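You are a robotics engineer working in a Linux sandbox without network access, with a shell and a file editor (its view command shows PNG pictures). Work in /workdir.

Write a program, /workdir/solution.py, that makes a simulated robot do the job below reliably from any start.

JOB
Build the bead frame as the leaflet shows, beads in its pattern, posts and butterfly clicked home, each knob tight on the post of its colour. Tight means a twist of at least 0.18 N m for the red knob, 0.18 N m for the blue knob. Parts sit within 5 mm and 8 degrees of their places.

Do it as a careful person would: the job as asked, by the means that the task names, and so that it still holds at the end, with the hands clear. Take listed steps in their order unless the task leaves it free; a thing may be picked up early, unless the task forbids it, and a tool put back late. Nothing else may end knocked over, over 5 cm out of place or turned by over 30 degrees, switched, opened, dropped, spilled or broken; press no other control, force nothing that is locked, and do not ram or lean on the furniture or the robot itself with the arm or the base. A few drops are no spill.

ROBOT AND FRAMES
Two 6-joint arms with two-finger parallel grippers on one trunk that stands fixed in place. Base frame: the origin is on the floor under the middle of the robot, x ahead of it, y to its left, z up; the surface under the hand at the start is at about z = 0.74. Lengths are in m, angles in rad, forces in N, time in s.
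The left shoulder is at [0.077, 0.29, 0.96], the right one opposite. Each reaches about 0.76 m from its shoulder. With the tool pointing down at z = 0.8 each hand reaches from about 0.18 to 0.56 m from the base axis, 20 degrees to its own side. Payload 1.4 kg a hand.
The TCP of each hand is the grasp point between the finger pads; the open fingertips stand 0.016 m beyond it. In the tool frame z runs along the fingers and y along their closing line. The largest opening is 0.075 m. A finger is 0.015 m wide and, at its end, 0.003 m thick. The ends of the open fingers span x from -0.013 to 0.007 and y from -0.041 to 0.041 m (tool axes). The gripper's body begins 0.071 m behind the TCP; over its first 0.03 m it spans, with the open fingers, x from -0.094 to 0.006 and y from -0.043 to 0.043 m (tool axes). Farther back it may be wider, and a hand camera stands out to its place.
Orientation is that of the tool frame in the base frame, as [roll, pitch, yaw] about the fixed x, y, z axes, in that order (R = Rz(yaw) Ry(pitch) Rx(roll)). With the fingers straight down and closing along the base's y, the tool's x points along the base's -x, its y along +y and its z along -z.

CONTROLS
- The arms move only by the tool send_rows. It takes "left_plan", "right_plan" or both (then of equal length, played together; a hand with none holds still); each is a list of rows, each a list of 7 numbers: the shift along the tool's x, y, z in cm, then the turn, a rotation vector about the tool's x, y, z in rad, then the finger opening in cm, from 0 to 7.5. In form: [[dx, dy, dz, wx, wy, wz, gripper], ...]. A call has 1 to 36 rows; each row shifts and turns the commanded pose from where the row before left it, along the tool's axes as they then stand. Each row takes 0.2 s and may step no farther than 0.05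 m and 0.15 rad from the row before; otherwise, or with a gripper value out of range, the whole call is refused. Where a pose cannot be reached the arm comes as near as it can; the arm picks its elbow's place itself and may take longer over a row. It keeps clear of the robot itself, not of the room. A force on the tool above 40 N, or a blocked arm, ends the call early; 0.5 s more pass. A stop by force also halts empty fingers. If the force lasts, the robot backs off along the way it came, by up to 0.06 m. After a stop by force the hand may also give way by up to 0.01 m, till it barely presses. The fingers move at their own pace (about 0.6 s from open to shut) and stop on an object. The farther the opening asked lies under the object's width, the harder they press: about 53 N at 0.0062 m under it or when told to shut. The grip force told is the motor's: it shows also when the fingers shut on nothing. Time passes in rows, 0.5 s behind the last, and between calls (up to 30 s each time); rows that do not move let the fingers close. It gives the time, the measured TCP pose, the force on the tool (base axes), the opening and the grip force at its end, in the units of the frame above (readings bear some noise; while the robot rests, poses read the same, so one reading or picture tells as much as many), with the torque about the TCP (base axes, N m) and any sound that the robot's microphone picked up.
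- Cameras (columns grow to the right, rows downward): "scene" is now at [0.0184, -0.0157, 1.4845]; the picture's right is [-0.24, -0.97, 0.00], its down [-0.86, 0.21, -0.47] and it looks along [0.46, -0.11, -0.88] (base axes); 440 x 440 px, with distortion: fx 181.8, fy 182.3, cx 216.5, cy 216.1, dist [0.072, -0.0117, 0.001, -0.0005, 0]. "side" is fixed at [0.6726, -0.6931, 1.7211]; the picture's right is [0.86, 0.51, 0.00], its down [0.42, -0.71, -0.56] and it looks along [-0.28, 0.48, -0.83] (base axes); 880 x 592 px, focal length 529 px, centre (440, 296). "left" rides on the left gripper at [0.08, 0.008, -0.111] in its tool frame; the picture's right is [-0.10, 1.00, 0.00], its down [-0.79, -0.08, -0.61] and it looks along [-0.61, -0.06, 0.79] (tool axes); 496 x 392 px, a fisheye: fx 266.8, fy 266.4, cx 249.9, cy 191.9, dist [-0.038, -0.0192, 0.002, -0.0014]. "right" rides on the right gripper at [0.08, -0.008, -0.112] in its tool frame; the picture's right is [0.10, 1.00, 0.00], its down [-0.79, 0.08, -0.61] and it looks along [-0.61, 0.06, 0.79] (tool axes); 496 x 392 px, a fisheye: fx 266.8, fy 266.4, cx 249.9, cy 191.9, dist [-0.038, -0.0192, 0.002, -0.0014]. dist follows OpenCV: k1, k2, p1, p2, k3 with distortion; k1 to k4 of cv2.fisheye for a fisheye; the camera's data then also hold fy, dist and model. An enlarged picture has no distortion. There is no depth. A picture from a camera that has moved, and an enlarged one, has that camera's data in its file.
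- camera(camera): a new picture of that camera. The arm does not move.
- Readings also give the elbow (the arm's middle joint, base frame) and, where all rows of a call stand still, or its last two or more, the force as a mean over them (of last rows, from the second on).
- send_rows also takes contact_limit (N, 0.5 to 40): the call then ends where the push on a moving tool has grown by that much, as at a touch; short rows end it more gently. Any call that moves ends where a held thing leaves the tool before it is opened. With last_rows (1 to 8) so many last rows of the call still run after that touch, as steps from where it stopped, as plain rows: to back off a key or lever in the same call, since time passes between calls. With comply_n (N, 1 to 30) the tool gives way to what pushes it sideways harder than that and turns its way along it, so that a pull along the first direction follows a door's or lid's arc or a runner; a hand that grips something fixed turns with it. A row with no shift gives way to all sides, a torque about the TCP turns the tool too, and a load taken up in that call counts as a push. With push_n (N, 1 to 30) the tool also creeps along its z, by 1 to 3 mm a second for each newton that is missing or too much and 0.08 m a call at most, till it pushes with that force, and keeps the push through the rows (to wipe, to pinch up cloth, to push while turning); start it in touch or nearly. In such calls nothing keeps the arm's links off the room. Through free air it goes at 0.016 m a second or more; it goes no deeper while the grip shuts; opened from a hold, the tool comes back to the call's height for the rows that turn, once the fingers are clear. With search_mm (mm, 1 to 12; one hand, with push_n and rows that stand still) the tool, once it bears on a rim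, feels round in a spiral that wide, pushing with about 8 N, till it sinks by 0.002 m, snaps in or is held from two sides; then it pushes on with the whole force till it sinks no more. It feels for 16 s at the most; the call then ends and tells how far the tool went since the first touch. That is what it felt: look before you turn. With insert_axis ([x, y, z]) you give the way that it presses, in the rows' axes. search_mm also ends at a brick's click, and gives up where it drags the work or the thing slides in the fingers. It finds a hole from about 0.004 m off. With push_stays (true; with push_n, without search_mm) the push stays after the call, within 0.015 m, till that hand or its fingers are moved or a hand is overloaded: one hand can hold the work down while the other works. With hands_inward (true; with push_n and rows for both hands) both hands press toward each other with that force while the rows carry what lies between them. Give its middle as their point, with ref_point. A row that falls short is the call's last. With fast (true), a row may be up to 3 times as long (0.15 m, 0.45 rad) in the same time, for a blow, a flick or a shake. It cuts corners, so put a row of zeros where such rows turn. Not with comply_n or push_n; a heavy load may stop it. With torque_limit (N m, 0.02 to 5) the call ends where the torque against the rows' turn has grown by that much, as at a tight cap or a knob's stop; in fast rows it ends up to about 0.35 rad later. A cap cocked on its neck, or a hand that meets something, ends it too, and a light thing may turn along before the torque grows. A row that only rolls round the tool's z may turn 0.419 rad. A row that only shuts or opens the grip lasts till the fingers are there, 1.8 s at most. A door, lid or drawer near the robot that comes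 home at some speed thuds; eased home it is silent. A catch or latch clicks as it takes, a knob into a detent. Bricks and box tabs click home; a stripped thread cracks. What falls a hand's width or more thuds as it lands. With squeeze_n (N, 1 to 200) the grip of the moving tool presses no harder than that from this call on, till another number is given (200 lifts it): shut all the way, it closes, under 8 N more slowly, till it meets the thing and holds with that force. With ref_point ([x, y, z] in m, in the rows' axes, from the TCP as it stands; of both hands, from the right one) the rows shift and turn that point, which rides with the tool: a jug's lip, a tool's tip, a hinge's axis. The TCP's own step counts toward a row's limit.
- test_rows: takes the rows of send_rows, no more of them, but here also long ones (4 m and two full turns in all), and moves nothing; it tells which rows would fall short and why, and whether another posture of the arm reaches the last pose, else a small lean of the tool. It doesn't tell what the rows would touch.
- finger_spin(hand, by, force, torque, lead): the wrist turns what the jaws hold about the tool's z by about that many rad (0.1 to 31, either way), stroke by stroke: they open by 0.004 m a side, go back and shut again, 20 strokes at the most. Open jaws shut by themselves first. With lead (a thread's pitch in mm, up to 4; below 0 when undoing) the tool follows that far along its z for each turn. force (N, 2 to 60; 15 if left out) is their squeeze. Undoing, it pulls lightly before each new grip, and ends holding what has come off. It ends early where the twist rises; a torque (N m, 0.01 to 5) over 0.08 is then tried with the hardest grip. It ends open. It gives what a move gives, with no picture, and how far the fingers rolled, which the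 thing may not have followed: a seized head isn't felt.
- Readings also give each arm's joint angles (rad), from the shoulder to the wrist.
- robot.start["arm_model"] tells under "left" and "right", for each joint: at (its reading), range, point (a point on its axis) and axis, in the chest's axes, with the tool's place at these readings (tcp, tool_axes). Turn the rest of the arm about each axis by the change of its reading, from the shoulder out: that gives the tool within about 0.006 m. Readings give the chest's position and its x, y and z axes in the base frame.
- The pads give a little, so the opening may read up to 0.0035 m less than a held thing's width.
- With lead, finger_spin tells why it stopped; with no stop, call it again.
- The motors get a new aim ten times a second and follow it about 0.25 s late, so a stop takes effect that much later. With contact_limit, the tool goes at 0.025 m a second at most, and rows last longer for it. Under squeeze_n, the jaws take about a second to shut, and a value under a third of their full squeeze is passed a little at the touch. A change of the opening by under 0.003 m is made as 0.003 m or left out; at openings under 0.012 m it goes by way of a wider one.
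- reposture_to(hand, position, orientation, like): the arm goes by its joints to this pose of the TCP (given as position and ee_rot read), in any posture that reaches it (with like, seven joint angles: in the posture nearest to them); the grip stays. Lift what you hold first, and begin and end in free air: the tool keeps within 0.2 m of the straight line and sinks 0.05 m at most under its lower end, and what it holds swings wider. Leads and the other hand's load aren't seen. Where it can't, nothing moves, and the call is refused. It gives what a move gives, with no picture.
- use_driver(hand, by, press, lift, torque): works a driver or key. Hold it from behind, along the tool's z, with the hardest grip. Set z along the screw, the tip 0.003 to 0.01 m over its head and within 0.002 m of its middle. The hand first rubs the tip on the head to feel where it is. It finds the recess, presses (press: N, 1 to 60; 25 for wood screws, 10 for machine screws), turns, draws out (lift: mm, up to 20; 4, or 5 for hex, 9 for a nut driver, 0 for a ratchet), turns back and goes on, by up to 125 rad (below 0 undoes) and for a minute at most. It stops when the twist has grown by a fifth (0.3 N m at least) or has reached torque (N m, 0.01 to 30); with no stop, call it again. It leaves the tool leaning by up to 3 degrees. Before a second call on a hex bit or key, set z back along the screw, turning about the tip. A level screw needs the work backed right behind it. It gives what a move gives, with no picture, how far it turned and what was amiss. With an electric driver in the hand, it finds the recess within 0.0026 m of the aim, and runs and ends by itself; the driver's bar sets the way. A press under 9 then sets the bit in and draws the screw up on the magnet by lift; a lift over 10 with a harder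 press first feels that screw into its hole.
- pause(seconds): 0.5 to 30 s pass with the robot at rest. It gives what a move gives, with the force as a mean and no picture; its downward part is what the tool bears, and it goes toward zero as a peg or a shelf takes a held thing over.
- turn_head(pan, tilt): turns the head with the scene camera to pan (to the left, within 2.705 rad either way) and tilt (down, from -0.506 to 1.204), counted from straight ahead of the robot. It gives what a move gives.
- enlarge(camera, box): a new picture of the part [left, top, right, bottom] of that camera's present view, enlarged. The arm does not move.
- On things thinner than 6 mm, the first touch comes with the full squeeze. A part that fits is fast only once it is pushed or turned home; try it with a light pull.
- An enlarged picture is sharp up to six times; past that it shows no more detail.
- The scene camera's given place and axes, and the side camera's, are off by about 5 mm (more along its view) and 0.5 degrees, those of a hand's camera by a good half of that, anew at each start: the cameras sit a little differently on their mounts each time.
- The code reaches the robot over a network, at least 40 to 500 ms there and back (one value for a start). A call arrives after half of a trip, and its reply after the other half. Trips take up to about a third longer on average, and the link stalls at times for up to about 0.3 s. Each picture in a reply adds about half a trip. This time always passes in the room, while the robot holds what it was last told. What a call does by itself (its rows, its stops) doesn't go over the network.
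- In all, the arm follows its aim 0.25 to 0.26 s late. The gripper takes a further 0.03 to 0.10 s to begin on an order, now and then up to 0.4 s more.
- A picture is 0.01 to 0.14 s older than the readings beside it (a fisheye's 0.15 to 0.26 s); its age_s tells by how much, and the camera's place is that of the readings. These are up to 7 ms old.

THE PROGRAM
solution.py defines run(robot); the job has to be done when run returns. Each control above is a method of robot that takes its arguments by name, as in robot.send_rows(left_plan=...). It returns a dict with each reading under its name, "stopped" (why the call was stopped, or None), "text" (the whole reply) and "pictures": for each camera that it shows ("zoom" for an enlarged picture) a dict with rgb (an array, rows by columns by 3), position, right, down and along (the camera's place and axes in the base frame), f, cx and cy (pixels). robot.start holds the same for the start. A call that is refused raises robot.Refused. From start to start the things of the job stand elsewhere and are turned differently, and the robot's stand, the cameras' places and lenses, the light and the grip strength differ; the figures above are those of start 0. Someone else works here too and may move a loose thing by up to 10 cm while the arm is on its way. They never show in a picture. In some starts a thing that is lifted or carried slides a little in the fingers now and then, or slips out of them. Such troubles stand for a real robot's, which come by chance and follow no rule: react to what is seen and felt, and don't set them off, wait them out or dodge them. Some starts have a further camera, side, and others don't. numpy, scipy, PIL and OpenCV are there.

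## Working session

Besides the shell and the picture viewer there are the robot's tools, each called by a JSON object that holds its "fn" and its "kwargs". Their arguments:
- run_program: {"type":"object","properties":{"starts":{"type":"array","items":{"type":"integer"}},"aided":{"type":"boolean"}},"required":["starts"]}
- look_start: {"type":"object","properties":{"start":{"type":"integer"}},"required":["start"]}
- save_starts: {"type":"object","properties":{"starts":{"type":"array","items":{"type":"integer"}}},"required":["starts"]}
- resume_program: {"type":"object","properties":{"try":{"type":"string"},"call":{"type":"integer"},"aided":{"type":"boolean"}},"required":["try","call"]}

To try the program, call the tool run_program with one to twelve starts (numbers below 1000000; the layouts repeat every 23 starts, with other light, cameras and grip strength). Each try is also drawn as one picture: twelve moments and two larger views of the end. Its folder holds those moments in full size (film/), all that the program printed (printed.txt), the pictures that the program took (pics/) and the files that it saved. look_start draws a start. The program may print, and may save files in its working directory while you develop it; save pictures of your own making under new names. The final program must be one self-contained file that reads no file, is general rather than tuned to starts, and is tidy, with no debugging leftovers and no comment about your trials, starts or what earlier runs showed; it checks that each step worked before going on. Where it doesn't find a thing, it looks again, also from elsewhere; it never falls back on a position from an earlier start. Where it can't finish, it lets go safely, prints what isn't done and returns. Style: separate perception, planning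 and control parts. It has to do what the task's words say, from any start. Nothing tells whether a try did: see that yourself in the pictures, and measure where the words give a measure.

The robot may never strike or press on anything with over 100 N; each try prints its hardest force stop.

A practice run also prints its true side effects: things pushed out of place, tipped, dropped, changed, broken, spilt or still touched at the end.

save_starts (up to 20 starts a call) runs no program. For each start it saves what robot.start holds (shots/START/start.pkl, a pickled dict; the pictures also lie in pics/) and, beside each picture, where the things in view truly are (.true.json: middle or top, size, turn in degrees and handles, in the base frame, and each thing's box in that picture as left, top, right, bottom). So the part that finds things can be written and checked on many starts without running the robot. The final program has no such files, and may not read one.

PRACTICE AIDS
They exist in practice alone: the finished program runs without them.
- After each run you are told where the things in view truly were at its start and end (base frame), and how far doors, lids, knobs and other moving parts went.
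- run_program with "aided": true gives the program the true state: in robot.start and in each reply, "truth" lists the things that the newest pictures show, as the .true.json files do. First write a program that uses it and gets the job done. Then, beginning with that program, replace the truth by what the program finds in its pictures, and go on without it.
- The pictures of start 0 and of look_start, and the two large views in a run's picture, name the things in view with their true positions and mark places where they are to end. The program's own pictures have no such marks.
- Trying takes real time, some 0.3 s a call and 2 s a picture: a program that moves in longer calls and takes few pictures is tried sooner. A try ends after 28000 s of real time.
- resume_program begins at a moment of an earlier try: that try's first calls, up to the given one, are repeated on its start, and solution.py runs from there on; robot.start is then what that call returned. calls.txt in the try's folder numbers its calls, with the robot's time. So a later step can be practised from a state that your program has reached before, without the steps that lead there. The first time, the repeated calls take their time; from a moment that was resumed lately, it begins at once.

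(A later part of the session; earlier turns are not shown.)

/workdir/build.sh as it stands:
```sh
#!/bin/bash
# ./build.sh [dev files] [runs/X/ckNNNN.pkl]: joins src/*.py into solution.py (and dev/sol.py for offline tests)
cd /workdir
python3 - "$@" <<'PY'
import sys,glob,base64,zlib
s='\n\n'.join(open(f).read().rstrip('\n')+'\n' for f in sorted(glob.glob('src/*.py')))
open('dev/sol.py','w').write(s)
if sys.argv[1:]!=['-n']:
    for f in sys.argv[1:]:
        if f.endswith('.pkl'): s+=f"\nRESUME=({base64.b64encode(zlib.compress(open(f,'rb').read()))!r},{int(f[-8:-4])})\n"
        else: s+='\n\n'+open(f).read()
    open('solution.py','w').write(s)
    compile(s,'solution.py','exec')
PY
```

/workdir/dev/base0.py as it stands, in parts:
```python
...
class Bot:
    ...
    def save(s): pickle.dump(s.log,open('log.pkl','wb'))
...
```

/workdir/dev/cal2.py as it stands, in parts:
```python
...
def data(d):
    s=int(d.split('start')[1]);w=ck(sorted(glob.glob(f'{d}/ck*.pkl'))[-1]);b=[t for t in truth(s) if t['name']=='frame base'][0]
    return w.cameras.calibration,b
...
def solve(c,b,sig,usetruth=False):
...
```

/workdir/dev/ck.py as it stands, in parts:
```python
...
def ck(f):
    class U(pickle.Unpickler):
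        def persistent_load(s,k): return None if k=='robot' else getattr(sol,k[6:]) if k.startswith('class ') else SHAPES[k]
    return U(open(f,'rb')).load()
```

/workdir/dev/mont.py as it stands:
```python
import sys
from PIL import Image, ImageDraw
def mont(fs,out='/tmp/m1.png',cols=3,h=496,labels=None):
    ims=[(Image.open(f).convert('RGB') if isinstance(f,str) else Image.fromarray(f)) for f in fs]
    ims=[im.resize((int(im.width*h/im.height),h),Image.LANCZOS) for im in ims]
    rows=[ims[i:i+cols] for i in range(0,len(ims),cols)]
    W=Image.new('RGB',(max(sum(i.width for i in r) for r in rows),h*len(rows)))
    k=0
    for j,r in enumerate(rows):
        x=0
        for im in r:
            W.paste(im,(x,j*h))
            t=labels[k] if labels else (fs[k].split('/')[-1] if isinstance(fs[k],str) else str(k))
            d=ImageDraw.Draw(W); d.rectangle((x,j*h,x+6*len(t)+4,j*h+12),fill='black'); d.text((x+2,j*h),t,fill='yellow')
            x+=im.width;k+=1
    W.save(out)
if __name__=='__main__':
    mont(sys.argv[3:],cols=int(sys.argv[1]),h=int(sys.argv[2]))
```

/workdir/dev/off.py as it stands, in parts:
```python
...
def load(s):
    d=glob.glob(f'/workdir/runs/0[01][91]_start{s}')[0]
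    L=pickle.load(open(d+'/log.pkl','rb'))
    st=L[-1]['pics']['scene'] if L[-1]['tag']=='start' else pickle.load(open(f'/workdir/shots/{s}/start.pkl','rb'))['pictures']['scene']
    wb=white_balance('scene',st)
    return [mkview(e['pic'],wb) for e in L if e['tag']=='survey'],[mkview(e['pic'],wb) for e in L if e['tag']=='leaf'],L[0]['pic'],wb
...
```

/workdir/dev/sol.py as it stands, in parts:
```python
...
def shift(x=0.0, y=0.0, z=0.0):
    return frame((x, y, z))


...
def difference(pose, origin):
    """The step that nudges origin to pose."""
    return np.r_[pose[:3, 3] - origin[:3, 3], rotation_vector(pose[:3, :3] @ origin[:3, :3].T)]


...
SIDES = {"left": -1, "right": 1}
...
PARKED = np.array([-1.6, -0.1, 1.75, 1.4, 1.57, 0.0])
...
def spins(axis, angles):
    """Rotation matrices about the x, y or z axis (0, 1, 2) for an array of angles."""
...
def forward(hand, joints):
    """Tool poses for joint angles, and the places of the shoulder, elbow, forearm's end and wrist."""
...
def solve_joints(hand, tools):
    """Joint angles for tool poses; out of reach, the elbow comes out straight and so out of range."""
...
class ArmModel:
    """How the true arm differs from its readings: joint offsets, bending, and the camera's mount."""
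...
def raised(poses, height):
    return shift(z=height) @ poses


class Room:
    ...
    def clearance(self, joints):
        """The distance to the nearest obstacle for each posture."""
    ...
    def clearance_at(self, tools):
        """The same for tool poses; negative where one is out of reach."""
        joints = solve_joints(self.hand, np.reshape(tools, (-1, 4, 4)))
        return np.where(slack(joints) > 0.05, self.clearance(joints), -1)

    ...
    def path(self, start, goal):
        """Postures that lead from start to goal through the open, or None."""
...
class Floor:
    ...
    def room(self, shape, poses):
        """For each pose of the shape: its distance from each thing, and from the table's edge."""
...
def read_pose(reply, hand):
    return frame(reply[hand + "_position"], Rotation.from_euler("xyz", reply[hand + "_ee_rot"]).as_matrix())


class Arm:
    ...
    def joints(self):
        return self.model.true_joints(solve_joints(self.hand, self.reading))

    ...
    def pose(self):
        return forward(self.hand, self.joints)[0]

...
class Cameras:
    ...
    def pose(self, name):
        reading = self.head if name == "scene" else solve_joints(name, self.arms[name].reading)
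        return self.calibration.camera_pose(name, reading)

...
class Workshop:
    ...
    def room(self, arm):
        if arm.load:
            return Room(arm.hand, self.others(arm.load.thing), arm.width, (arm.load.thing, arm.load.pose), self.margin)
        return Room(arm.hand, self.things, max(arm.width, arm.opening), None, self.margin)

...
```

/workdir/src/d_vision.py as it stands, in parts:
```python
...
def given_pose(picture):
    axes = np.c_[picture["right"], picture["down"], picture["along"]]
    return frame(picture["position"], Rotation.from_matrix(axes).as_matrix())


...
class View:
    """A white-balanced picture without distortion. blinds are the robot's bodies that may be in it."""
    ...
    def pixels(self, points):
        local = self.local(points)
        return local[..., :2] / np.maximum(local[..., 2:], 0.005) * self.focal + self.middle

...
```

```bash
cd /workdir && cat src/i_job.py dev/hooks.py dev/exp2.py dev/ck.py dev/cal.py dev/cal2.py dev/dry.py dev/scenes.py
```

```text
# ======================================================================================
# The job.
# ======================================================================================

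class Job(Workshop):
    def __init__(self, robot):
        super().__init__(robot)
        self.steps = []

    def prepare(self):
        self.first_look()
        self.steps = building_steps(self.pattern)
        self.calibrate(6)
        self.margin = 0.02
        self.things = find_kit(self.view_from_above(), self.things[:1], self.table)
        self.base = self.loose("base")[0]

    def shift_thing(self, plan):
        self.put_down(self.take(plan), plan.end)

    def set_up_base(self):
        site, in_way = building_sites(self.base, self.things, self.table)[0]
        for thing in in_way:
            goal = next(step for step in self.steps if step.kind == thing.kind).goal(site)
            self.shift_thing(stopover(thing, self.others(thing), self.table, goal, [Thing("base", site)]))
        self.shift_thing(Planner(self.base, self.others(self.base)).transfer(Goal([site], 0.02)))
        self.calibrate(3)

    def fetch(self, step):
        """Takes a part for the step into a hand that can build it in."""
        goal = step.goal(self.base.pose)
        for _ in range(3):
            loose = sorted(self.loose(step.kind), key=lambda thing: reaches(thing.centre).min())
            plans = [plan for thing in loose if (plan := Planner(thing, self.others(thing)).transfer(goal))]
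            if plans:
                return self.take(min(plans, key=lambda plan: plan.cost))
            plans = (stopover(thing, self.others(thing), self.table, goal) for thing in loose)
            plan = next(filter(None, plans), None)
            if plan is None:
                break
            self.shift_thing(plan)
        raise Trouble(f"no {step.kind} can be brought to its place")

    def hover(self, arm, step):
        """Brings the load to just above its place; returns its seat on the base."""
        load, others = arm.load, self.others(arm.load.thing)
        goal = step.goal(self.base.pose)
        end = Planner(load.thing, others).best_end(arm.hand, inverse(load.pose), load.width, goal)
        if end is None:
            raise Trouble(f"the {load.thing.kind} sits too far askew in the hand")
        seat = inverse(self.base.pose) @ end

        def above(extra=0.0):
            return raised(self.base.pose @ seat, goal.rise + extra) @ inverse(load.pose)

        self.travel(arm, solve_joints(arm.hand, showing_pose(
            self.room(arm), arm.model.mount, above(0.016), load, others, self.base.pose[:3, 1])))
        self.check_load(arm)
        if not self.check_frame(arm):
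            raise Trouble("the frame is not where it was seen")
        arm.glide(above(0.010))
        self.align(arm, step, seat)
        return seat

    def align(self, arm, step, seat):
        def above():
            return raised(self.base.pose @ seat, step.depth + HOVER) @ inverse(arm.load.pose)

        for _ in range(3):
            arm.glide(above())
            arm.settle(above())
            if not self.check_frame(arm, 0.4) or gap(above(), arm.pose)[0] < 0.0012:
                break

    def height(self, arm, seat):
        """How far the load is above its seat."""
        return arm.load.thing.centre[2] - apply(self.base.pose @ seat, arm.load.thing.shape.centre)[2]

    def lower(self, arm, distance, limit=8):
        """Moves straight down till something is in the way."""
        arm.glide(raised(arm.pose, -distance), step=0.005, contact_limit=limit)

    def learn_from_touch(self, arm, error):
        """The load's foot is higher by error than was thought: moves it so far along the camera's line of sight."""
        thing = arm.load.thing
        foot = apply(thing.pose, thing.shape.centre) - Z * thing.shape.centre[2]
        sight = (arm.pose @ arm.model.mount)[:3, 3] - foot
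        arm.load.pose = inverse(arm.pose) @ frame(sight * error / max(sight[2], 0.4 * np.linalg.norm(sight))) @ thing.pose
        thing.pose = arm.pose @ arm.load.pose

    def insert(self, arm, step, seat):
        load = arm.load
        goal = step.goal(self.base.pose)
        above = Planner(load.thing, self.others(load.thing)).descent(arm.hand, inverse(load.pose), load.width, self.base.pose @ seat, goal)[1]
        if step.slide:
            self.lower(arm, self.height(arm, seat) - above)
            log('height', self.height(arm, seat), 'above', above)
            if self.height(arm, seat) > max(step.depth - 0.02, above + 0.004):
                arm.press(8, 6)
                log('height', self.height(arm, seat))
            return
        for attempt in range(3):
            self.lower(arm, self.height(arm, seat) + 0.002)
            log('height', self.height(arm, seat))
            arm.press(8)
            log('height', self.height(arm, seat))
            if self.height(arm, seat) < step.depth / 2:
                break
            error = step.depth - self.height(arm, seat) - 0.001
            if attempt > 0 or abs(error) < 0.002:
                arm.press(10, 5)
                log('height', self.height(arm, seat))
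                if self.height(arm, seat) < step.depth / 2:
                    break
            self.learn_from_touch(arm, error)
            arm.glide(raised(arm.pose, HOVER + 0.003))
            self.align(arm, step, seat)
        else:
            raise Trouble(f"the {step.kind} does not go in")
        if step.kind != "rod":
            for force in (16, 24, 30):
                arm.press(force)
                log('height', self.height(arm, seat))
        arm.press(1)
        log('height', self.height(arm, seat))

    def build(self, step):
        arm = self.fetch(step)
        checkpoint(self, 'fetched ' + step.kind)
        seat = self.hover(arm, step)
        self.seat = seat
        checkpoint(self, 'hover ' + step.kind)
        self.insert(arm, step, seat)
        thing = arm.load.thing
        thing.seat = seat
        self.set_base(self.base.pose)
        self.let_go(arm)
        ok = any(self.check_frame(arm) and self.find_again(arm, thing) for _ in self.viewpoints(arm, thing))
        log('RESULT', ok, step.kind, mm(difference(inverse(self.base.pose) @ thing.pose, seat)))
        self.set_base(self.base.pose)
        step.thing = thing
        checkpoint(self, 'built ' + step.kind)
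# ---------------- dev hooks (not part of the final program) ----------------
import pickle, time, traceback, base64, zlib
from PIL import Image
np.set_printoptions(precision=4, suppress=True, linewidth=200)
LOGF = open('log.txt', 'w'); CALLS = [0, 0.0]; VIEWS = []
def log(*a):
    LOGF.write(f'[{CALLS[0]} {CALLS[1]:.0f}s] ' + ' '.join(str(x) for x in a) + '\n'); LOGF.flush()
def mm(d): return '(' + ' '.join(f'{v*1000:.1f}' for v in d[:3]) + ' | ' + ' '.join(f'{v/DEG:.1f}' for v in d[3:]) + ')'
class Spy:
    def __init__(s, r): s.__dict__['r'] = r
    def __getattr__(s, n):
        f = getattr(s.r, n)
        if n in ('start', 'Refused'): return f
        def g(**k):
            r = f(**k); CALLS[0] += 1; CALLS[1] = r.get('t', CALLS[1])
            if 'truth' in r: s.__dict__['truth'] = r['truth']
            extra = [l for l in r['text'].split('\n') if l and not l.startswith(('left', 'right', 't:', 'chest', 'head'))]
            opts = {a: b for a, b in k.items() if not a.endswith('_plan') and a != 'insert_axis'}
            if n not in ('enlarge', 'camera', 'turn_head') and (extra or opts or r['stopped']):
                h = k.get('hand') or ('left' if 'left_plan' in k else 'right')
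                log('  call', n, h, opts, 'F', r.get(h + '_ft_force'), 'w', r.get(h + '_width'), ' / '.join(extra)[:420])
            return r
        return g
_fit = fit_outline; QUIET = [False]
def overlay(view, solids, poses):
    im = np.ascontiguousarray(np.clip(view.rgb, 0, 255).astype(np.uint8))
    for pose, col in poses:
        for s in solids:
            if view.local(apply(pose, s.corners))[:, 2].min() > 0.01:
                cv2.polylines(im, [np.round(np.clip(view.silhouette(pose, s), -3000, 3000) * 8).astype(np.int32)], True, col, 1, cv2.LINE_AA, 3)
    return im
def kind_of(solids):
    return next((k for k, s in SHAPES.items() if solids[0] is s.solids[0]), '?')
def keep(view, tag, **k):
    VIEWS.append(dict(tag=tag, rgb=np.clip(view.raw, 0, 255).astype(np.uint8), focal=view.focal, middle=view.middle, pose=view.pose, **k))
    pickle.dump(VIEWS, open('views.pkl', 'wb'))
_vinit = View.__init__
def vinit(s, rgb, *a, **k): _vinit(s, rgb, *a, **k); s.raw = rgb
View.__init__ = vinit
def traced(cls, *names):
    for n in names:
        def wrap(f, n=n):
            def g(s, *a, **k):
                log(n, *[getattr(x, 'kind', getattr(x, 'hand', '')) for x in a]); return f(s, *a, **k)
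            return g
        setattr(cls, n, wrap(getattr(cls, n)))
def checkpoint(w, tag=''):
    class P(pickle.Pickler):
        def persistent_id(s, o):
            if isinstance(o, Spy): return 'robot'
            if isinstance(o, Shape): return next(k for k, v in SHAPES.items() if v is o)
            if isinstance(o, type) and o.__name__ in globals(): return 'class ' + o.__name__
    import io
    for l in w.cameras.lenses.values(): l['rgb'] = np.zeros(l['rgb'].shape[:2] + (0,), np.uint8)
    f = io.BytesIO(); P(f, 2).dump(w); open(f'ck{CALLS[0]:04d}.pkl', 'wb').write(f.getvalue()); log('CHECKPOINT', tag)
def restore(robot, blob, call):
    import io
    class U(pickle.Unpickler):
        def persistent_load(s, k): return robot if k == 'robot' else globals()[k[6:]] if k.startswith('class ') else SHAPES[k]
    CALLS[0] = call
    return U(io.BytesIO(zlib.decompress(base64.b64decode(blob)))).load()
def snap(w, name, points, pad, tag):
    v = w.cameras.look(name, points, pad); Image.fromarray(np.clip(v.raw, 0, 255).astype(np.uint8)).save(f's{CALLS[0]:04d}_{tag}.jpg', quality=90); return v
_locate = locate
def locate(view, solids, pose, doubt, others=(), turns=(0,)):
    f = _locate(view, solids, pose, doubt, others, turns); k = kind_of(solids)
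    log('  fit', k, mm(difference(f.pose, pose)), f'sup {f.support:.2f} n {f.seen}')
    Image.fromarray(overlay(view, solids, [(pose, (255, 0, 255)), (f.pose, (0, 255, 255))])).save(f'f{CALLS[0]:04d}_{k.replace(" ", "")}.jpg', quality=88)
    return f
RESUME = None
traced(Workshop,'take','put_down','let_go','look_again')
traced(Job,'hover','learn_from_touch')
def run(robot):
    try:
        if RESUME: w = restore(Spy(robot), *RESUME)
        else:
            w = Job(Spy(robot)); w.prepare(); checkpoint(w,'prepared')
            w.set_up_base(); checkpoint(w,'base')
        for st in w.steps:
            if 'knob' in st.kind or 'rail' in st.kind: break
            for k in range(3):
              try:
                if not hasattr(st,'thing'): w.build(st)
              except Trouble as e:
                log('TROUBLE',e)
                if any(a.load for a in w.arms.values()) or k==2: raise
                w.look_again(); log([(t.kind,t.pose[:3,3].round(3).tolist()) for t in w.things if t.kind==st.kind])
    except Exception:
        log(traceback.format_exc()); print(traceback.format_exc()[-600:])
from off import *
import sol,io
class Spy: pass
def ck(f):
    class U(pickle.Unpickler):
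        def persistent_load(s,k): return None if k=='robot' else getattr(sol,k[6:]) if k.startswith('class ') else SHAPES[k]
    return U(open(f,'rb')).load()
from ck import *
from scenes import NAMES
def report(w,s):
    c=w.cameras.calibration
    for h in SIDES: print(' ',h, np.degrees(c.models[h].errors[:6]).round(2), (c.models[h].errors[6:] * 1000).round(1))
    print('  head',(c.head_error*1000).round(1),[p.round(4) for p in c.places],len(c.sightings))
    print('  chi',[round(float(np.sqrt(np.mean((wt@difference(c.camera_pose(n,r)@seen,flat(*c.places[p])))**2))),1) for n,r,seen,wt,p in c.sightings])
    out=[]
    for t in truth(s):
        k=NAMES[t['name']];d=[x.centre[:2]-t['centre'][:2] for x in w.things if x.kind==k]
        if d:
            d=min(d,key=np.linalg.norm);out.append(f"{k[:4]}({t['centre'][0]:.2f},{t['centre'][1]:.2f}):{d[0]*1000:.0f},{d[1]*1000:.0f}")
    print('  ',' '.join(out[::2]))
if __name__=='__main__':
  for d in sys.argv[1:]:
    s=int(d.split('start')[1]);print(d);report(ck(sorted(glob.glob(f'{d}/ck*.pkl'))[0]),s)
from ck import *
import copy
def data(d):
    s=int(d.split('start')[1]);w=ck(sorted(glob.glob(f'{d}/ck*.pkl'))[-1]);b=[t for t in truth(s) if t['name']=='frame base'][0]
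    return w.cameras.calibration,b
def fk(hand,q,e):
    """generic chain: e[0:6] offs, [6:9] flex, [9:15] mount, [15:21] shoulder pose, [21:25] link errs, [25:31] gains, [31:33] flex J5,J6"""
    side=SIDES[hand];qt=q+e[:6]+e[25:31]*(q-np.array([0,.5,1.5,1,1.57,0]));qt[1:4]+=e[6:9]*gravity_torques(hand,q)
    tool,(root,elbow,end,wrist)=forward(hand,qt)
    g=tool[:3,:3].T@-Z
    qt[4]+=e[31]*side*np.cross(tool[:3,2]*.06,-Z*10)@(spins(2,side*qt[0])@spins(1,qt[1]+qt[2]+qt[3]-np.pi))[:,0]
    tool,(root,elbow,end,wrist)=forward(hand,qt)
    tool[:3,3]+=e[21]*unit(elbow-root)+e[22]*unit(end-elbow)+e[23]*unit(wrist-end)+e[24]*np.cross(unit(root-shoulder(hand)),Z)
    S=frame(shoulder(hand));return S@nudged(np.eye(4),e[15:21])@inverse(S)@tool
def solve(c,b,sig,usetruth=False):
    n=33;sig=np.array(sig);E=np.r_[ArmModel.EXPECTED,np.zeros(n-15)];P0=np.array(c.places);P0[0]=b['centre'][0],b['centre'][1],b['yaw']*DEG
    def f(x):
        e={h:E+sig*x[i*n:(i+1)*n] for i,h in enumerate(SIDES)};he=c.HEAD_DOUBT*x[2*n:2*n+6];P=P0+.03*x[2*n+6:].reshape(-1,3);r=[]
        for nm,rd,seen,wt,p in c.sightings:
            cam=nudged(rd,he) if nm=='scene' else fk(nm,rd,e[nm])@nudged(c.models[nm].given_mount,e[nm][9:15])
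            r.append(wt@difference(cam@seen,flat(*P[p])))
        return np.concatenate(r+[x]+([(P[0]-P0[0])/(.0004,.0004,.005)] if usetruth else []))
    r=least_squares(f,np.zeros(2*n+6+P0.size),max_nfev=20);x=r.x;m=6*len(c.sightings)
    ev=2*r.cost+np.linalg.slogdet(r.jac.T@r.jac)[1]
    return f"ev {ev:.0f} chi {np.sqrt(np.mean(r.fun[:m]**2)):.2f} place {(x[2*n+6:2*n+9]*30).round(1)} head {x[2*n:2*n+6].round(1)}",x[:2*n].reshape(2,n)*sig
if __name__=='__main__':
  base=np.r_[ArmModel.DOUBT,np.zeros(18)]
  def V(**k):
    s=base.copy()
    for a,v in k.items(): s[dict(sh=np.s_[15:18],rot=np.s_[18:21],link=np.s_[21:25],gain=np.s_[25:31],j5=np.s_[31:32],flex=np.s_[6:9],off=np.s_[:6])[a]]=v
    return s
  for d in sys.argv[1:]:
    c,b=data(d);print(d,len(c.sightings))
    for k in ({},dict(sh=.003),dict(rot=.008),dict(link=.002),dict(gain=.01),dict(j5=.02),dict(flex=(.002,.004,.01))):
        print('  ',k,solve(c,b,V(**k))[0],'| truth',solve(c,b,V(**k),True)[0][:16])
from scenes import *
import sol
PAT=[['ball','cube','drum'],['drum','ball','cube'],['cube','drum','ball']]
def desc(p):
    t0=p.thing.pose@p.grasp
    return f"{p.hand[0].upper()}{np.degrees(np.arccos(-t0[2,2])):.0f}"
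def dry(s):
    T,table=scene(s);t0=time.time();out=[]
    miss=[k for k,n in KIT.items() if sum(t.kind==k for t in T)<n]
    base=[t for t in T if t.kind=='base'][0]
    oth=lambda t:[o for o in T if o is not t]
    sites=building_sites(base,T,table)
    if not sites: print(s,'NO SITE');return
    site,way=sites[0];steps=building_steps(PAT)
    out.append(f"site({site[0,3]:.2f},{site[1,3]:.2f},{heading(site)/DEG:.0f})")
    for t in way:
        goal=[st for st in steps if st.kind==t.kind][0].goal(site)
        p=stopover(t,oth(t),table,goal,[Thing('base',site)])
        if not p: out.append('NOCLEAR '+t.kind);continue
        t.pose=p.end;out.append(f'~{t.kind}:{desc(p)}({p.end[0,3]:.2f},{p.end[1,3]:.2f})')
    p=Planner(base,oth(base)).transfer(Goal([site],0.02))
    out.append('base:'+(desc(p) if p else 'FAIL'));base.pose=site
    for st in steps:
        goal=st.goal(site)
        for k in range(3):
            loose=[t for t in T if t.kind==st.kind and t.seat is None]
            if not loose: break
            plans=[(Planner(t,oth(t))) for t in loose];plans=[(pl.transfer(goal),pl) for pl in plans];plans=[x for x in plans if x[0]]
            if plans:
                p,pl=min(plans,key=lambda x:x[0].cost);ab=pl.descent(p.hand,p.grasp,p.width,p.end,goal)[1]
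                out.append(f"{st.kind.split()[-1][:4]}:{desc(p)}"+(f'^{ab*100:.0f}' if ab else ''));p.thing.pose=p.end;p.thing.seat=st.seat;break
            for t in sorted(loose,key=lambda t:reaches(t.centre).min()):
                p=stopover(t,oth(t),table,goal)
                if p: break
            if not p:
                out.append(f'FAIL {st.kind} {t.centre[:2].round(2)} r={reaches(t.centre).min():.3f}');t.pose=goal.poses[0];t.seat=st.seat;break
            t.pose=p.end;out.append(f'~{t.kind}:{desc(p)}({p.end[0,3]:.2f},{p.end[1,3]:.2f})')
    if os.environ.get('V'): print(' '.join(out))
    print(s,miss or '',out[0],'moves',sum(o[0]=='~' for o in out),[o for o in out if 'FAIL' in o or 'NOCL' in o],f'{time.time()-t0:.0f}s',flush=True)
if __name__=='__main__':
    print(len(FINGER_SKIN),len(HAND_SKIN['left']))
    for s in map(int,sys.argv[1:]): dry(s)
from off import *
NAMES={'frame base':'base','wooden rod':'rod','ball bead':'ball','cube bead':'cube','drum bead':'drum','top rail':'rail','red post':'red post','red knob':'red knob'}
def scene(s):
    """things of layout s from the truth, plus leaflet/table/blue knob from the survey"""
    found,table,pat=pickle.load(open(f'/tmp/scene{s}.pkl','rb'))
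    T=[Thing(k,p) for k,p in found if k in('leaflet','blue knob')]
    for t in truth(s):
        T.append(Thing(NAMES[t['name']],flat(*t['centre'][:2],t['yaw']*DEG,t['foot_top_z'][0])))
    rods=[t for t in T if t.kind=='rod']
    if len(rods)==3:
        c=np.mean([r.pose[:3,3] for r in rods],0);d=rods[0].pose[:3,3]-rods[1].pose[:3,3]
        T.append(Thing('stand',flat(c[0],c[1],np.arctan2(d[1],d[0]))))
    for p in [t for t in T if t.kind=='red post']:
        S=flat(*p.pose[:2,3],heading(p.pose))@shift(0.08)
        T+=[Thing('stand',S),Thing('blue post',S@shift(-0.018,0,0.008)),Thing('butterfly',S@shift(0.06,0,STAND_TOP-PEG))]
    for k,n in KIT.items():
        if sum(t.kind==k for t in T)<n:
            T=[t for t in T if t.kind!=k]+[Thing(kk,p) for kk,p in found if kk==k]
    return T,table
```

View /workdir/start0/pics/000_side.png

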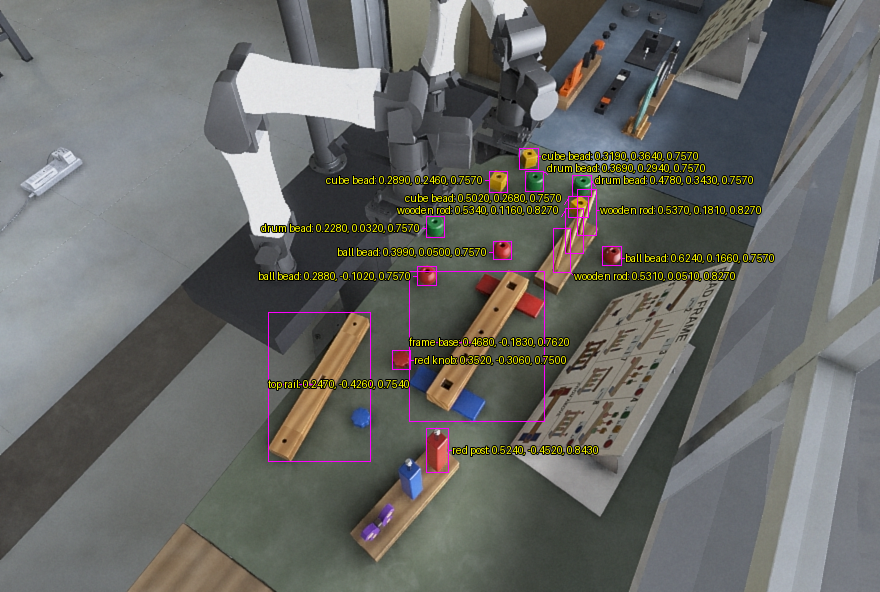

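```bash
cd /workdir && ./build.sh -n && cat dev/off.py && export OMP_NUM_THREADS=1 && cd dev && cat > t8.py <<'E'
from ck import *
for s in (0,2,4):
    w=ck(sorted(glob.glob(f'/workdir/runs/018_start{s}/ck*.pkl'))[-1])
    for h,a in w.arms.items():
        if not a.parked:
            r=w.room(a);t0=time.time();print(s,h,a.joints.round(2),a.pose[:3,3].round(3),r.clearance(a.joints[None]),r.path(a.joints,PARKED),time.time()-t0)
            print([ (round(z,2),r.clearance_at(raised(a.pose,z))[0].round(3)) for z in np.arange(0,.15,.02)])
            print([ (round(z,2),r.clearance_at(a.pose@shift(z=-z))[0].round(3)) for z in np.arange(0,.15,.02)])
            print(r.clearance(PARKED[None]))
E
python3 t8.py
```

```text
import os;os.environ['OMP_NUM_THREADS']='1';os.environ['OPENBLAS_NUM_THREADS']='1'
from sol import *
import pickle,time,json,glob,sys
from mont import mont
np.set_printoptions(precision=4,suppress=True,linewidth=200)
def mkview(p,wb): return View(p['rgb']*wb,p['f'],(p['cx']-.5,p['cy']-.5),given_pose(p))
def load(s):
    d=glob.glob(f'/workdir/runs/0[01][91]_start{s}')[0]
    L=pickle.load(open(d+'/log.pkl','rb'))
    st=L[-1]['pics']['scene'] if L[-1]['tag']=='start' else pickle.load(open(f'/workdir/shots/{s}/start.pkl','rb'))['pictures']['scene']
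    wb=white_balance('scene',st)
    return [mkview(e['pic'],wb) for e in L if e['tag']=='survey'],[mkview(e['pic'],wb) for e in L if e['tag']=='leaf'],L[0]['pic'],wb
def truth(s):
    th={}
    for f in glob.glob(f'/workdir/shots/{s%23}/pics/*.true.json'):
        for t in json.load(open(f))['things']: th[(t['name'],tuple(t['centre']))]=t
    return list(th.values())
def draw(view,things,k=1):
    im=np.ascontiguousarray(np.clip(view.rgb,0,255).astype(np.uint8))
    if k!=1: im=cv2.resize(im,None,fx=k,fy=k)
    for t in things:
        for b in (t.bodies() if isinstance(t,Thing) else [t]):
            cv2.polylines(im,[np.round(((np.clip(view.silhouette(*b),-3000,3000)+.5)*k-.5)*8).astype(np.int32)],True,(0,255,255),1,cv2.LINE_AA,3)
    return im
0 right [0.7  0.21 1.91 1.02 1.58 1.77] [ 0.28  -0.059  0.901] [0.0181] None 0.3748652935028076
[(np.float64(0.0), np.float64(0.018)), (np.float64(0.02), np.float64(0.018)), (np.float64(0.04), np.float64(0.019)), (np.float64(0.06), np.float64(0.028)), (np.float64(0.08), np.float64(0.032)), (np.float64(0.1), np.float64(0.032)), (np.float64(0.12), np.float64(-1.0)), (np.float64(0.14), np.float64(-1.0))]
[(np.float64(0.0), np.float64(0.018)), (np.float64(0.02), np.float64(0.018)), (np.float64(0.04), np.float64(0.019)), (np.float64(0.06), np.float64(0.029)), (np.float64(0.08), np.float64(0.032)), (np.float64(0.1), np.float64(0.032)), (np.float64(0.12), np.float64(-1.0)), (np.float64(0.14), np.float64(-1.0))]
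[0.032]
2 right [ 0.11  0.13  1.99  1.01  1.58 -1.46] [ 0.356 -0.311  0.905] [0.0186] None 0.32810258865356445
[(np.float64(0.0), np.float64(0.019)), (np.float64(0.02), np.float64(0.019)), (np.float64(0.04), np.float64(0.02)), (np.float64(0.06), np.float64(0.032)), (np.float64(0.08), np.float64(0.032)), (np.float64(0.1), np.float64(0.032)), (np.float64(0.12), np.float64(-1.0)), (np.float64(0.14), np.float64(-1.0))]
[(np.float64(0.0), np.float64(0.019)), (np.float64(0.02), np.float64(0.018)), (np.float64(0.04), np.float64(0.019)), (np.float64(0.06), np.float64(0.032)), (np.float64(0.08), np.float64(0.032)), (np.float64(0.1), np.float64(0.032)), (np.float64(0.12), np.float64(-1.0)), (np.float64(0.14), np.float64(-1.0))]
[0.032]
4 left [ 0.97  0.63  1.25  0.98  1.54 -0.07] [ 0.314 -0.074  0.911] [0.0194] None 0.41769957542419434
[(np.float64(0.0), np.float64(0.019)), (np.float64(0.02), np.float64(0.019)), (np.float64(0.04), np.float64(0.022)), (np.float64(0.06), np.float64(0.032)), (np.float64(0.08), np.float64(0.032)), (np.float64(0.1), np.float64(0.032)), (np.float64(0.12), np.float64(-1.0)), (np.float64(0.14), np.float64(-1.0))]
[(np.float64(0.0), np.float64(0.019)), (np.float64(0.02), np.float64(0.019)), (np.float64(0.04), np.float64(0.024)), (np.float64(0.06), np.float64(0.032)), (np.float64(0.08), np.float64(0.032)), (np.float64(0.1), np.float64(0.032)), (np.float64(0.12), np.float64(0.032)), (np.float64(0.14), np.float64(0.032))]
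[0.032]
```

```bash
cd /workdir/dev && ls ../shots | tr '\n' ' '; ls ../shots/0/pics; for i in $(ls ../shots); do ls ../shots/$i/pics | grep -c side.png | tr '\n' ' '; done; ls ../runs/018_start3 ../runs/018_start3/film | head -40 | tr '\n' ' '; grep -n "leant" ../runs/018_start3/log.txt | cut -c1-400
```

```text
0 1 10 11 12 13 14 15 16 17 18 19 2 20 21 22 3 4 5 6 7 8 9 000_left.json
000_left.png
000_left.true.json
000_right.json
000_right.png
000_right.true.json
000_scene.json
000_scene.png
000_scene.true.json
000_side.json
000_side.png
000_side.true.json
1 1 1 1 1 1 1 1 1 1 1 1 1 1 1 1 1 1 1 1 1 1 1 ../runs/018_start3: calls.txt ck0057.pkl f0060_rail.jpg f0070_rail.jpg f0076_rail.jpg f0081_cube.jpg f0091_cube.jpg f0098_cube.jpg f0103_drum.jpg f0112_drum.jpg f0119_drum.jpg film film.png log.txt pics printed.txt solution.py  ../runs/018_start3/film: 00_0s.png 01_12s.png 02_35s.png 03_47s.png 04_62s.png 05_76s.png 06_102s.png 07_114s.png 08_130s.png 09_146s.png 10_179s.png 11_194s.png 18:[113 180s]   call send_rows right {} F [-3.1, -0.7, 6.2] w 0.0403 the right forearm leant on something, up to 7 N
19:[114 181s]   call send_rows right {} F [-1.7, -2.5, 10.8] w 0.0403 the right forearm leant on something, up to 14 N
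20:[115 182s]   call send_rows right {} F [0.9, -1.7, 10.8] w 0.0403 the right forearm leant on something, up to 19 N
21:[116 182s]   call send_rows right {} F [-2.7, -1.8, 12.7] w 0.0403 the right forearm leant on something, up to 19 N
22:[117 184s]   call send_rows right {} F [-2.0, -3.2, 15.0] w 0.0403 the right forearm leant on something, up to 23 N
24:[118 185s]   call send_rows right {} F [-2.5, -3.4, 14.5] w 0.0521 the right forearm leant on something, up to 23 N
28:[120 189s]   call send_rows right {} F [-1.3, -1.9, 15.4] w 0.0611 the right forearm leant on something, up to 24 N
29:[121 194s]   call send_rows right {} F [-0.1, 0.1, -0.5] w 0.0614 the right forearm leant on something, up to 24 N
```

```bash
cd /workdir/dev && cat > t9.py <<'E'
from off import *
from PIL import Image
tiles=[]
for s in map(int,sys.argv[1:]):
    st=pickle.load(open(f'/workdir/shots/{s}/start.pkl','rb'));p=st['pictures']['side']
    v=View(p['rgb'],p['f'],(p['cx']-.5,p['cy']-.5),given_pose(p))
    for h in SIDES:
        q=solve_joints(h,read_pose(st,h));tool,(root,elbow,end,wrist)=forward(h,q)
        c=v.pixels(((end+wrist)/2)[None])[0];k=5;half=65
        M=np.array([[k,0,(half-c[0])*k],[0,k,(half-c[1])*k]]);im=cv2.warpAffine(p['rgb'],M,(2*half*k,2*half*k),flags=cv2.INTER_CUBIC)
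        im=np.clip(im*1.5,0,255).astype(np.uint8)
        P=lambda x:np.round(v.pixels(np.atleast_2d(x))*k+M[:,2]).astype(np.int32)
        cv2.polylines(im,[P(np.array([elbow,end,wrist,tool[:3,3]-.044*tool[:3,0]]))],False,(255,0,0),1)
        out=-tool[:3,0]
        link=spins(2,SIDES[h]*q[0])@spins(1,q[1]+q[2]+q[3]-np.pi)
        for o,d,col in((wrist,link[:,0],(0,255,0)),(end,link[:,1],(0,255,255)),(end,link[:,0],(255,255,0))):
            for t in np.arange(-.06,.101,.02): cv2.circle(im,tuple(int(x) for x in P(o+d*t)[0]),2,col,-1)
        tiles.append(im)
n=len(tiles)
Image.fromarray(np.vstack([np.hstack(tiles[i:i+2]) for i in range(0,n,2)])).save('/tmp/m1.png')
E
python3 t9.py 0 5
```

```text
(no output)
```

View /tmp/m1.png

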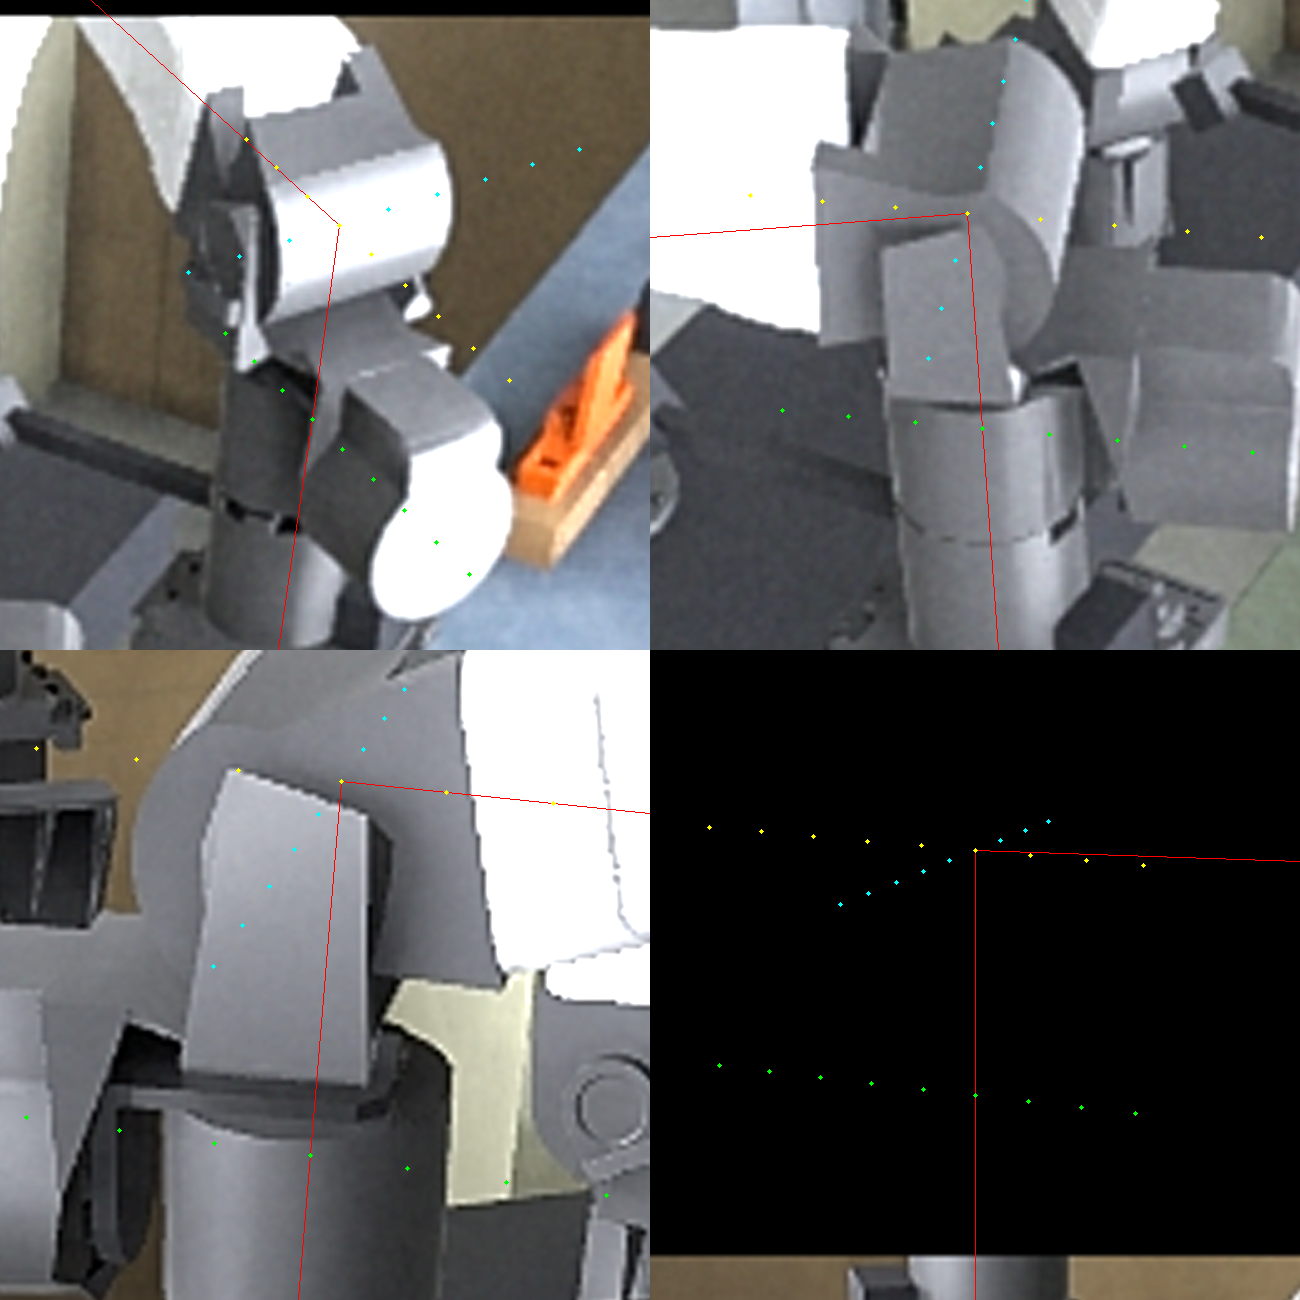

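```bash
cd /workdir/dev && export OMP_NUM_THREADS=1 && cat > cal3.py <<'E'
from cal2 import *
base=np.r_[ArmModel.DOUBT,np.zeros(18)]
def V(**k):
    s=base.copy()
    for a,v in k.items(): s[dict(sh=np.s_[15:18],rot=np.s_[18:21],link=np.s_[21:25],gain=np.s_[25:31],j5=np.s_[31:32],flex=np.s_[6:9],off=np.s_[:6],mt=np.s_[9:12],mr=np.s_[12:15])[a]]=v
    return s
for d in sys.argv[1:]:
    c,b=data(d);print(d,len(c.sightings))
    for k in (dict(sh=.004,rot=.008),dict(sh=.008,rot=.015),dict(sh=.004,rot=.008,link=.002),dict(sh=.004,rot=.008,gain=.01),dict(sh=.004,rot=.008,link=.002,gain=.01,j5=.02)):
        t,e=solve(c,b,V(**k),True)
        print('  ',list(k.values()),solve(c,b,V(**k))[0][:50],'| truth',t)
        if len(k)==2 and k['sh']==.008 or len(k)==5:
            for r in e: print('      off',np.degrees(r[:6]).round(1),'flex',(r[6:9]*1e3).round(1),'sh',(r[15:18]*1e3).round(1),np.degrees(r[18:21]).round(2),'link',(r[21:25]*1e3).round(1),'gain',(r[25:31]*1e2).round(1))
E
(python3 cal3.py ../runs/018_start{0,2} > /tmp/a.txt &  python3 cal3.py ../runs/018_start{3,4} > /tmp/b.txt; wait); cat /tmp/a.txt /tmp/b.txt
```

```text
../runs/018_start0 20
   [0.004, 0.008] ev 280 chi 0.65 place [ 2.9 -4.6  0.2] head [ 1.5  | truth ev 293 chi 0.66 place [ 0.1 -0.1  2.1] head [ 1.   0.2 -0.7  0.1 -0.4 -0.6]
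   [0.008, 0.015] ev 285 chi 0.64 place [ 0.  -2.7  2.6] head [ 1.   | truth ev 296 chi 0.64 place [ 0.  -0.   2.1] head [ 0.9  0.2 -0.7  0.1 -0.4 -0.6]
      off [-0.3 -0.3 -0.  -3.  -1.2  1.7] flex [-1.8 -1.5  2.3] sh [-8.2  3.8  3.9] [0.48 0.15 0.08] link [ 0. -0. -0.  0.] gain [ 0.  0. -0. -0. -0. -0.]
      off [ 0.2  0.1  0.3 -1.7  2.2  0. ] flex [-1.2 -0.9  3.2] sh [-3.7  4.7  1.3] [ 0.06 -0.76  0.04] link [-0.  0.  0. -0.] gain [ 0. -0.  0.  0.  0. -0.]
   [0.004, 0.008, 0.002] ev 283 chi 0.63 place [ 2.7 -5.3  0.4] head [ 1.5  | truth ev 296 chi 0.63 place [ 0.1 -0.1  2.6] head [ 1.   0.2 -0.7  0.1 -0.4 -0.5]
   [0.004, 0.008, 0.01] ev 292 chi 0.59 place [ 3.3 -5.3  0.8] head [ 1.7  | truth ev 306 chi 0.60 place [ 0.1 -0.1  2.7] head [ 1.   0.3 -0.7  0.1 -0.4 -0.5]
   [0.004, 0.008, 0.002, 0.01, 0.02] ev 296 chi 0.58 place [ 2.8 -5.5  1.3] head [ 1.6  | truth ev 310 chi 0.59 place [ 0.1 -0.1  3.2] head [ 1.   0.2 -0.7  0.1 -0.4 -0.5]
      off [-0.4 -0.6 -0.7 -2.4 -1.1  1.8] flex [-0.8 -1.6  0.8] sh [-6.8  4.5  0.8] [0.24 0.1  0.03] link [-0.3 -0.8 -0.5  1.3] gain [ 0.1 -0.2  0.4 -0.3  0.   0.1]
      off [ 0.3 -0.2 -0.1 -1.3  2.1  0. ] flex [-0.5 -0.9  1.2] sh [-3.3  4.8  1.1] [ 0.05 -0.78  0.02] link [ 0.5 -0.9  0.3  0.7] gain [-0.1 -0.3  0.2 -0.4 -0.6 -0.1]
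../runs/018_start2 20
   [0.004, 0.008] ev 293 chi 0.81 place [-5.5 -2.5 -4.3] head [-0.4  | truth ev 305 chi 0.81 place [-0.1 -0.   0.8] head [ 0.4 -1.   0.8  0.4  0.6 -0.2]
   [0.008, 0.015] ev 298 chi 0.81 place [-3.8  1.1 -0.5] head [-0.2  | truth ev 309 chi 0.81 place [-0.   0.   0.2] head [ 0.4 -1.   0.8  0.5  0.6 -0.3]
      off [ 0.4 -0.1 -0.2 -0.9  0.6 -0.4] flex [-1.4 -1.7 -1.5] sh [0.5 0.7 0.7] [ 0.59 -0.39 -0.09] link [ 0.  0.  0. -0.] gain [-0.  0. -0. -0.  0.  0.]
      off [-0.4 -0.4 -0.4  1.3  1.2  0.6] flex [-0.2  1.2  4.8] sh [9.2 5.5 2. ] [-0.02 -0.19 -0.1 ] link [-0.  0.  0. -0.] gain [-0.  0. -0. -0.  0. -0.]
   [0.004, 0.008, 0.002] ev 292 chi 0.78 place [-5.6 -2.2 -3.4] head [-0.4  | truth ev 305 chi 0.78 place [-0.1 -0.   1. ] head [ 0.4 -1.1  0.8  0.5  0.6 -0.2]
   [0.004, 0.008, 0.01] ev 306 chi 0.77 place [-4.7 -2.2 -3.7] head [-0.3  | truth ev 317 chi 0.77 place [-0.1 -0.   0.7] head [ 0.4 -1.   0.8  0.4  0.6 -0.2]
   [0.004, 0.008, 0.002, 0.01, 0.02] ev 306 chi 0.74 place [-5.  -1.8 -3. ] head [-0.4  | truth ev 318 chi 0.74 place [-0.1 -0.   0.9] head [ 0.4 -1.1  0.8  0.4  0.6 -0.2]
      off [ 0.3 -0.1 -0.4 -0.8  0.6 -0.5] flex [-0.7 -1.5 -1.2] sh [0.3 0.6 1. ] [ 0.38 -0.49 -0.02] link [ 0.7 -1.4  0.8  0.7] gain [ 0.  -0.4  0.3  0.2 -0.1  0. ]
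      off [-0.4 -0.  -0.9  1.4  1.2  0.6] flex [-0.2  0.7  1.4] sh [7.2 3.9 0.9] [-0.07 -0.13 -0.03] link [ 1.1 -0.9 -1.4 -1.1] gain [-0.6 -0.4  0.1 -0.1 -0.1 -0.2]
../runs/018_start3 13
   [0.004, 0.008] ev 262 chi 0.94 place [12.6  0.5 14.2] head [ 2.5  | truth ev 295 chi 0.94 place [ 0.3 -0.1  7.2] head [0.7 0.2 0.4 0.  0.7 0.4]
   [0.008, 0.015] ev 259 chi 0.90 place [ 6.1 -1.5  8.8] head [ 1.6  | truth ev 273 chi 0.90 place [ 0.1 -0.   3.7] head [0.7 0.3 0.4 0.1 0.7 0.1]
      off [ 0.6 -1.7 -0.2 -2.9 -0.1  1.7] flex [-0.6 -1.3 -0.7] sh [-9.1  3.5  0.9] [ 0.86 -0.2  -0.14] link [-0.  0.  0. -0.] gain [ 0. -0.  0. -0. -0. -0.]
      off [-0.2 -0.7 -1.9 -4.1 -0.  -3.2] flex [-0.3 -1.  -0.4] sh [-23.    4.5  -5.9] [-0.74 -0.57 -0.05] link [-0. -0. -0.  0.] gain [ 0. -0.  0. -0.  0.  0.]
   [0.004, 0.008, 0.002] ev 263 chi 0.91 place [12.4 -0.  12.7] head [ 2.5  | truth ev 293 chi 0.92 place [ 0.2 -0.   6.5] head [0.7 0.2 0.4 0.1 0.7 0.3]
   [0.004, 0.008, 0.01] ev 264 chi 0.82 place [12.1 -0.6 11.3] head [ 2.5  | truth ev 294 chi 0.83 place [ 0.2 -0.1  6.2] head [0.7 0.2 0.4 0.1 0.7 0.3]
   [0.004, 0.008, 0.002, 0.01, 0.02] ev 266 chi 0.81 place [11.3 -0.9 10.2] head [ 2.4  | truth ev 292 chi 0.82 place [ 0.2 -0.1  5.7] head [0.7 0.2 0.4 0.1 0.7 0.2]
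      off [ 0.8 -1.7 -0.3 -2.7  0.1  1.6] flex [-0.3 -1.4 -1.4] sh [-7.7  2.5 -0.7] [ 0.52 -0.24 -0.05] link [-0.8 -0.7 -0.5  1.1] gain [-0.6  0.5  0.5  0.1 -0.  -0.2]
      off [-0.1 -1.7 -0.9 -4.2  0.1 -3.1] flex [-0.2 -0.3  0.7] sh [-14.2   2.1  -4. ] [-0.41 -0.59 -0.01] link [-1.6 -1.9  1.  -2.2] gain [ 1.2  0.2 -0.5 -0.5 -0.7 -0.1]
../runs/018_start4 20
   [0.004, 0.008] ev 421 chi 1.21 place [-11.4  -8.8 -25.2] head [-0 | truth ev 457 chi 1.22 place [-0.2 -0.  -8.1] head [ 1.4  0.7 -0.1  0.6  0.2  0.3]
   [0.008, 0.015] ev 415 chi 1.20 place [-10.4  -6.4 -17.3] head [-0 | truth ev 436 chi 1.20 place [-0.1 -0.  -4.8] head [ 1.5  0.4 -0.1  0.6  0.2  0.6]
      off [-0.5 -1.1  0.2 -0.7 -2.1 -3.7] flex [-0.6 -0.3  3.7] sh [-1.2 -2.9 -1.1] [ 0.88 -0.91  0.13] link [ 0.  0. -0. -0.] gain [ 0. -0. -0. -0. -0.  0.]
      off [ 0.1 -0.3  0.3  4.2 -0.6 -3.5] flex [-0.4  0.8 -0.6] sh [23.   0.9 -3.7] [-0.2  -1.3   0.02] link [-0. -0. -0. -0.] gain [-0.  0.  0.  0.  0. -0.]
   [0.004, 0.008, 0.002] ev 409 chi 1.13 place [-11.7 -10.4 -24.7] head [-0 | truth ev 445 chi 1.14 place [-0.2 -0.1 -6.8] head [ 1.5  0.6 -0.1  0.6  0.2  0.4]
   [0.004, 0.008, 0.01] ev 413 chi 1.08 place [-11.3  -9.  -26.1] head [-0 | truth ev 449 chi 1.09 place [-0.2 -0.  -8.5] head [ 1.5  0.7 -0.1  0.6  0.2  0.2]
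   [0.004, 0.008, 0.002, 0.01, 0.02] ev 409 chi 1.03 place [-11.1  -9.7 -24.5] head [-0 | truth ev 442 chi 1.04 place [-0.2 -0.  -7.1] head [ 1.6  0.7 -0.1  0.6  0.2  0.4]
      off [-0.1 -1.2 -0.4 -0.1 -1.9 -3.8] flex [-0.1 -0.3  1.4] sh [-1.6 -0.4 -1.7] [ 0.59 -0.96  0.01] link [-0.3  1.  -0.8  1.1] gain [-1.   0.4  0.4 -0.4 -0.8  0. ]
      off [ 0.4  0.1  0.1  3.5 -0.5 -3.4] flex [-0.6  1.6  0.8] sh [17.7  2.1  1.8] [-0.22 -1.01  0.02] link [-0.3  2.2 -0.3  4. ] gain [-0.8 -1.4 -1.  -0.2 -0.3 -0.3]
```

```bash
cd /workdir/dev && export OMP_NUM_THREADS=1 && cat > t10.py <<'E'
from off import *
for s in (0,2,3,4,5,6):
    st=pickle.load(open(f'/workdir/shots/{s}/start.pkl','rb'))
    for h in SIDES:
        q=np.array(st[h+'_joint angles']);p=read_pose(st,h)
        m=st['arm_model'][h]
        print(s,h,(solve_joints(h,p)-q).round(3),(difference(p,forward(h,q)[0])*1000).round(1))
print(st.keys());print(st['arm_model']['right']);print(st['chest position'])
E
python3 t10.py
```

```text
Traceback (most recent call last):
  File "/workdir/dev/t10.py", line 7, in <module>
    print(s,h,(solve_joints(h,p)-q).round(3),(difference(p,forward(h,q)[0])*1000).round(1))
               ~~~~~~~~~~~~~~~~~^~
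ValueError: operands could not be broadcast together with shapes (6,) (7,) 
```

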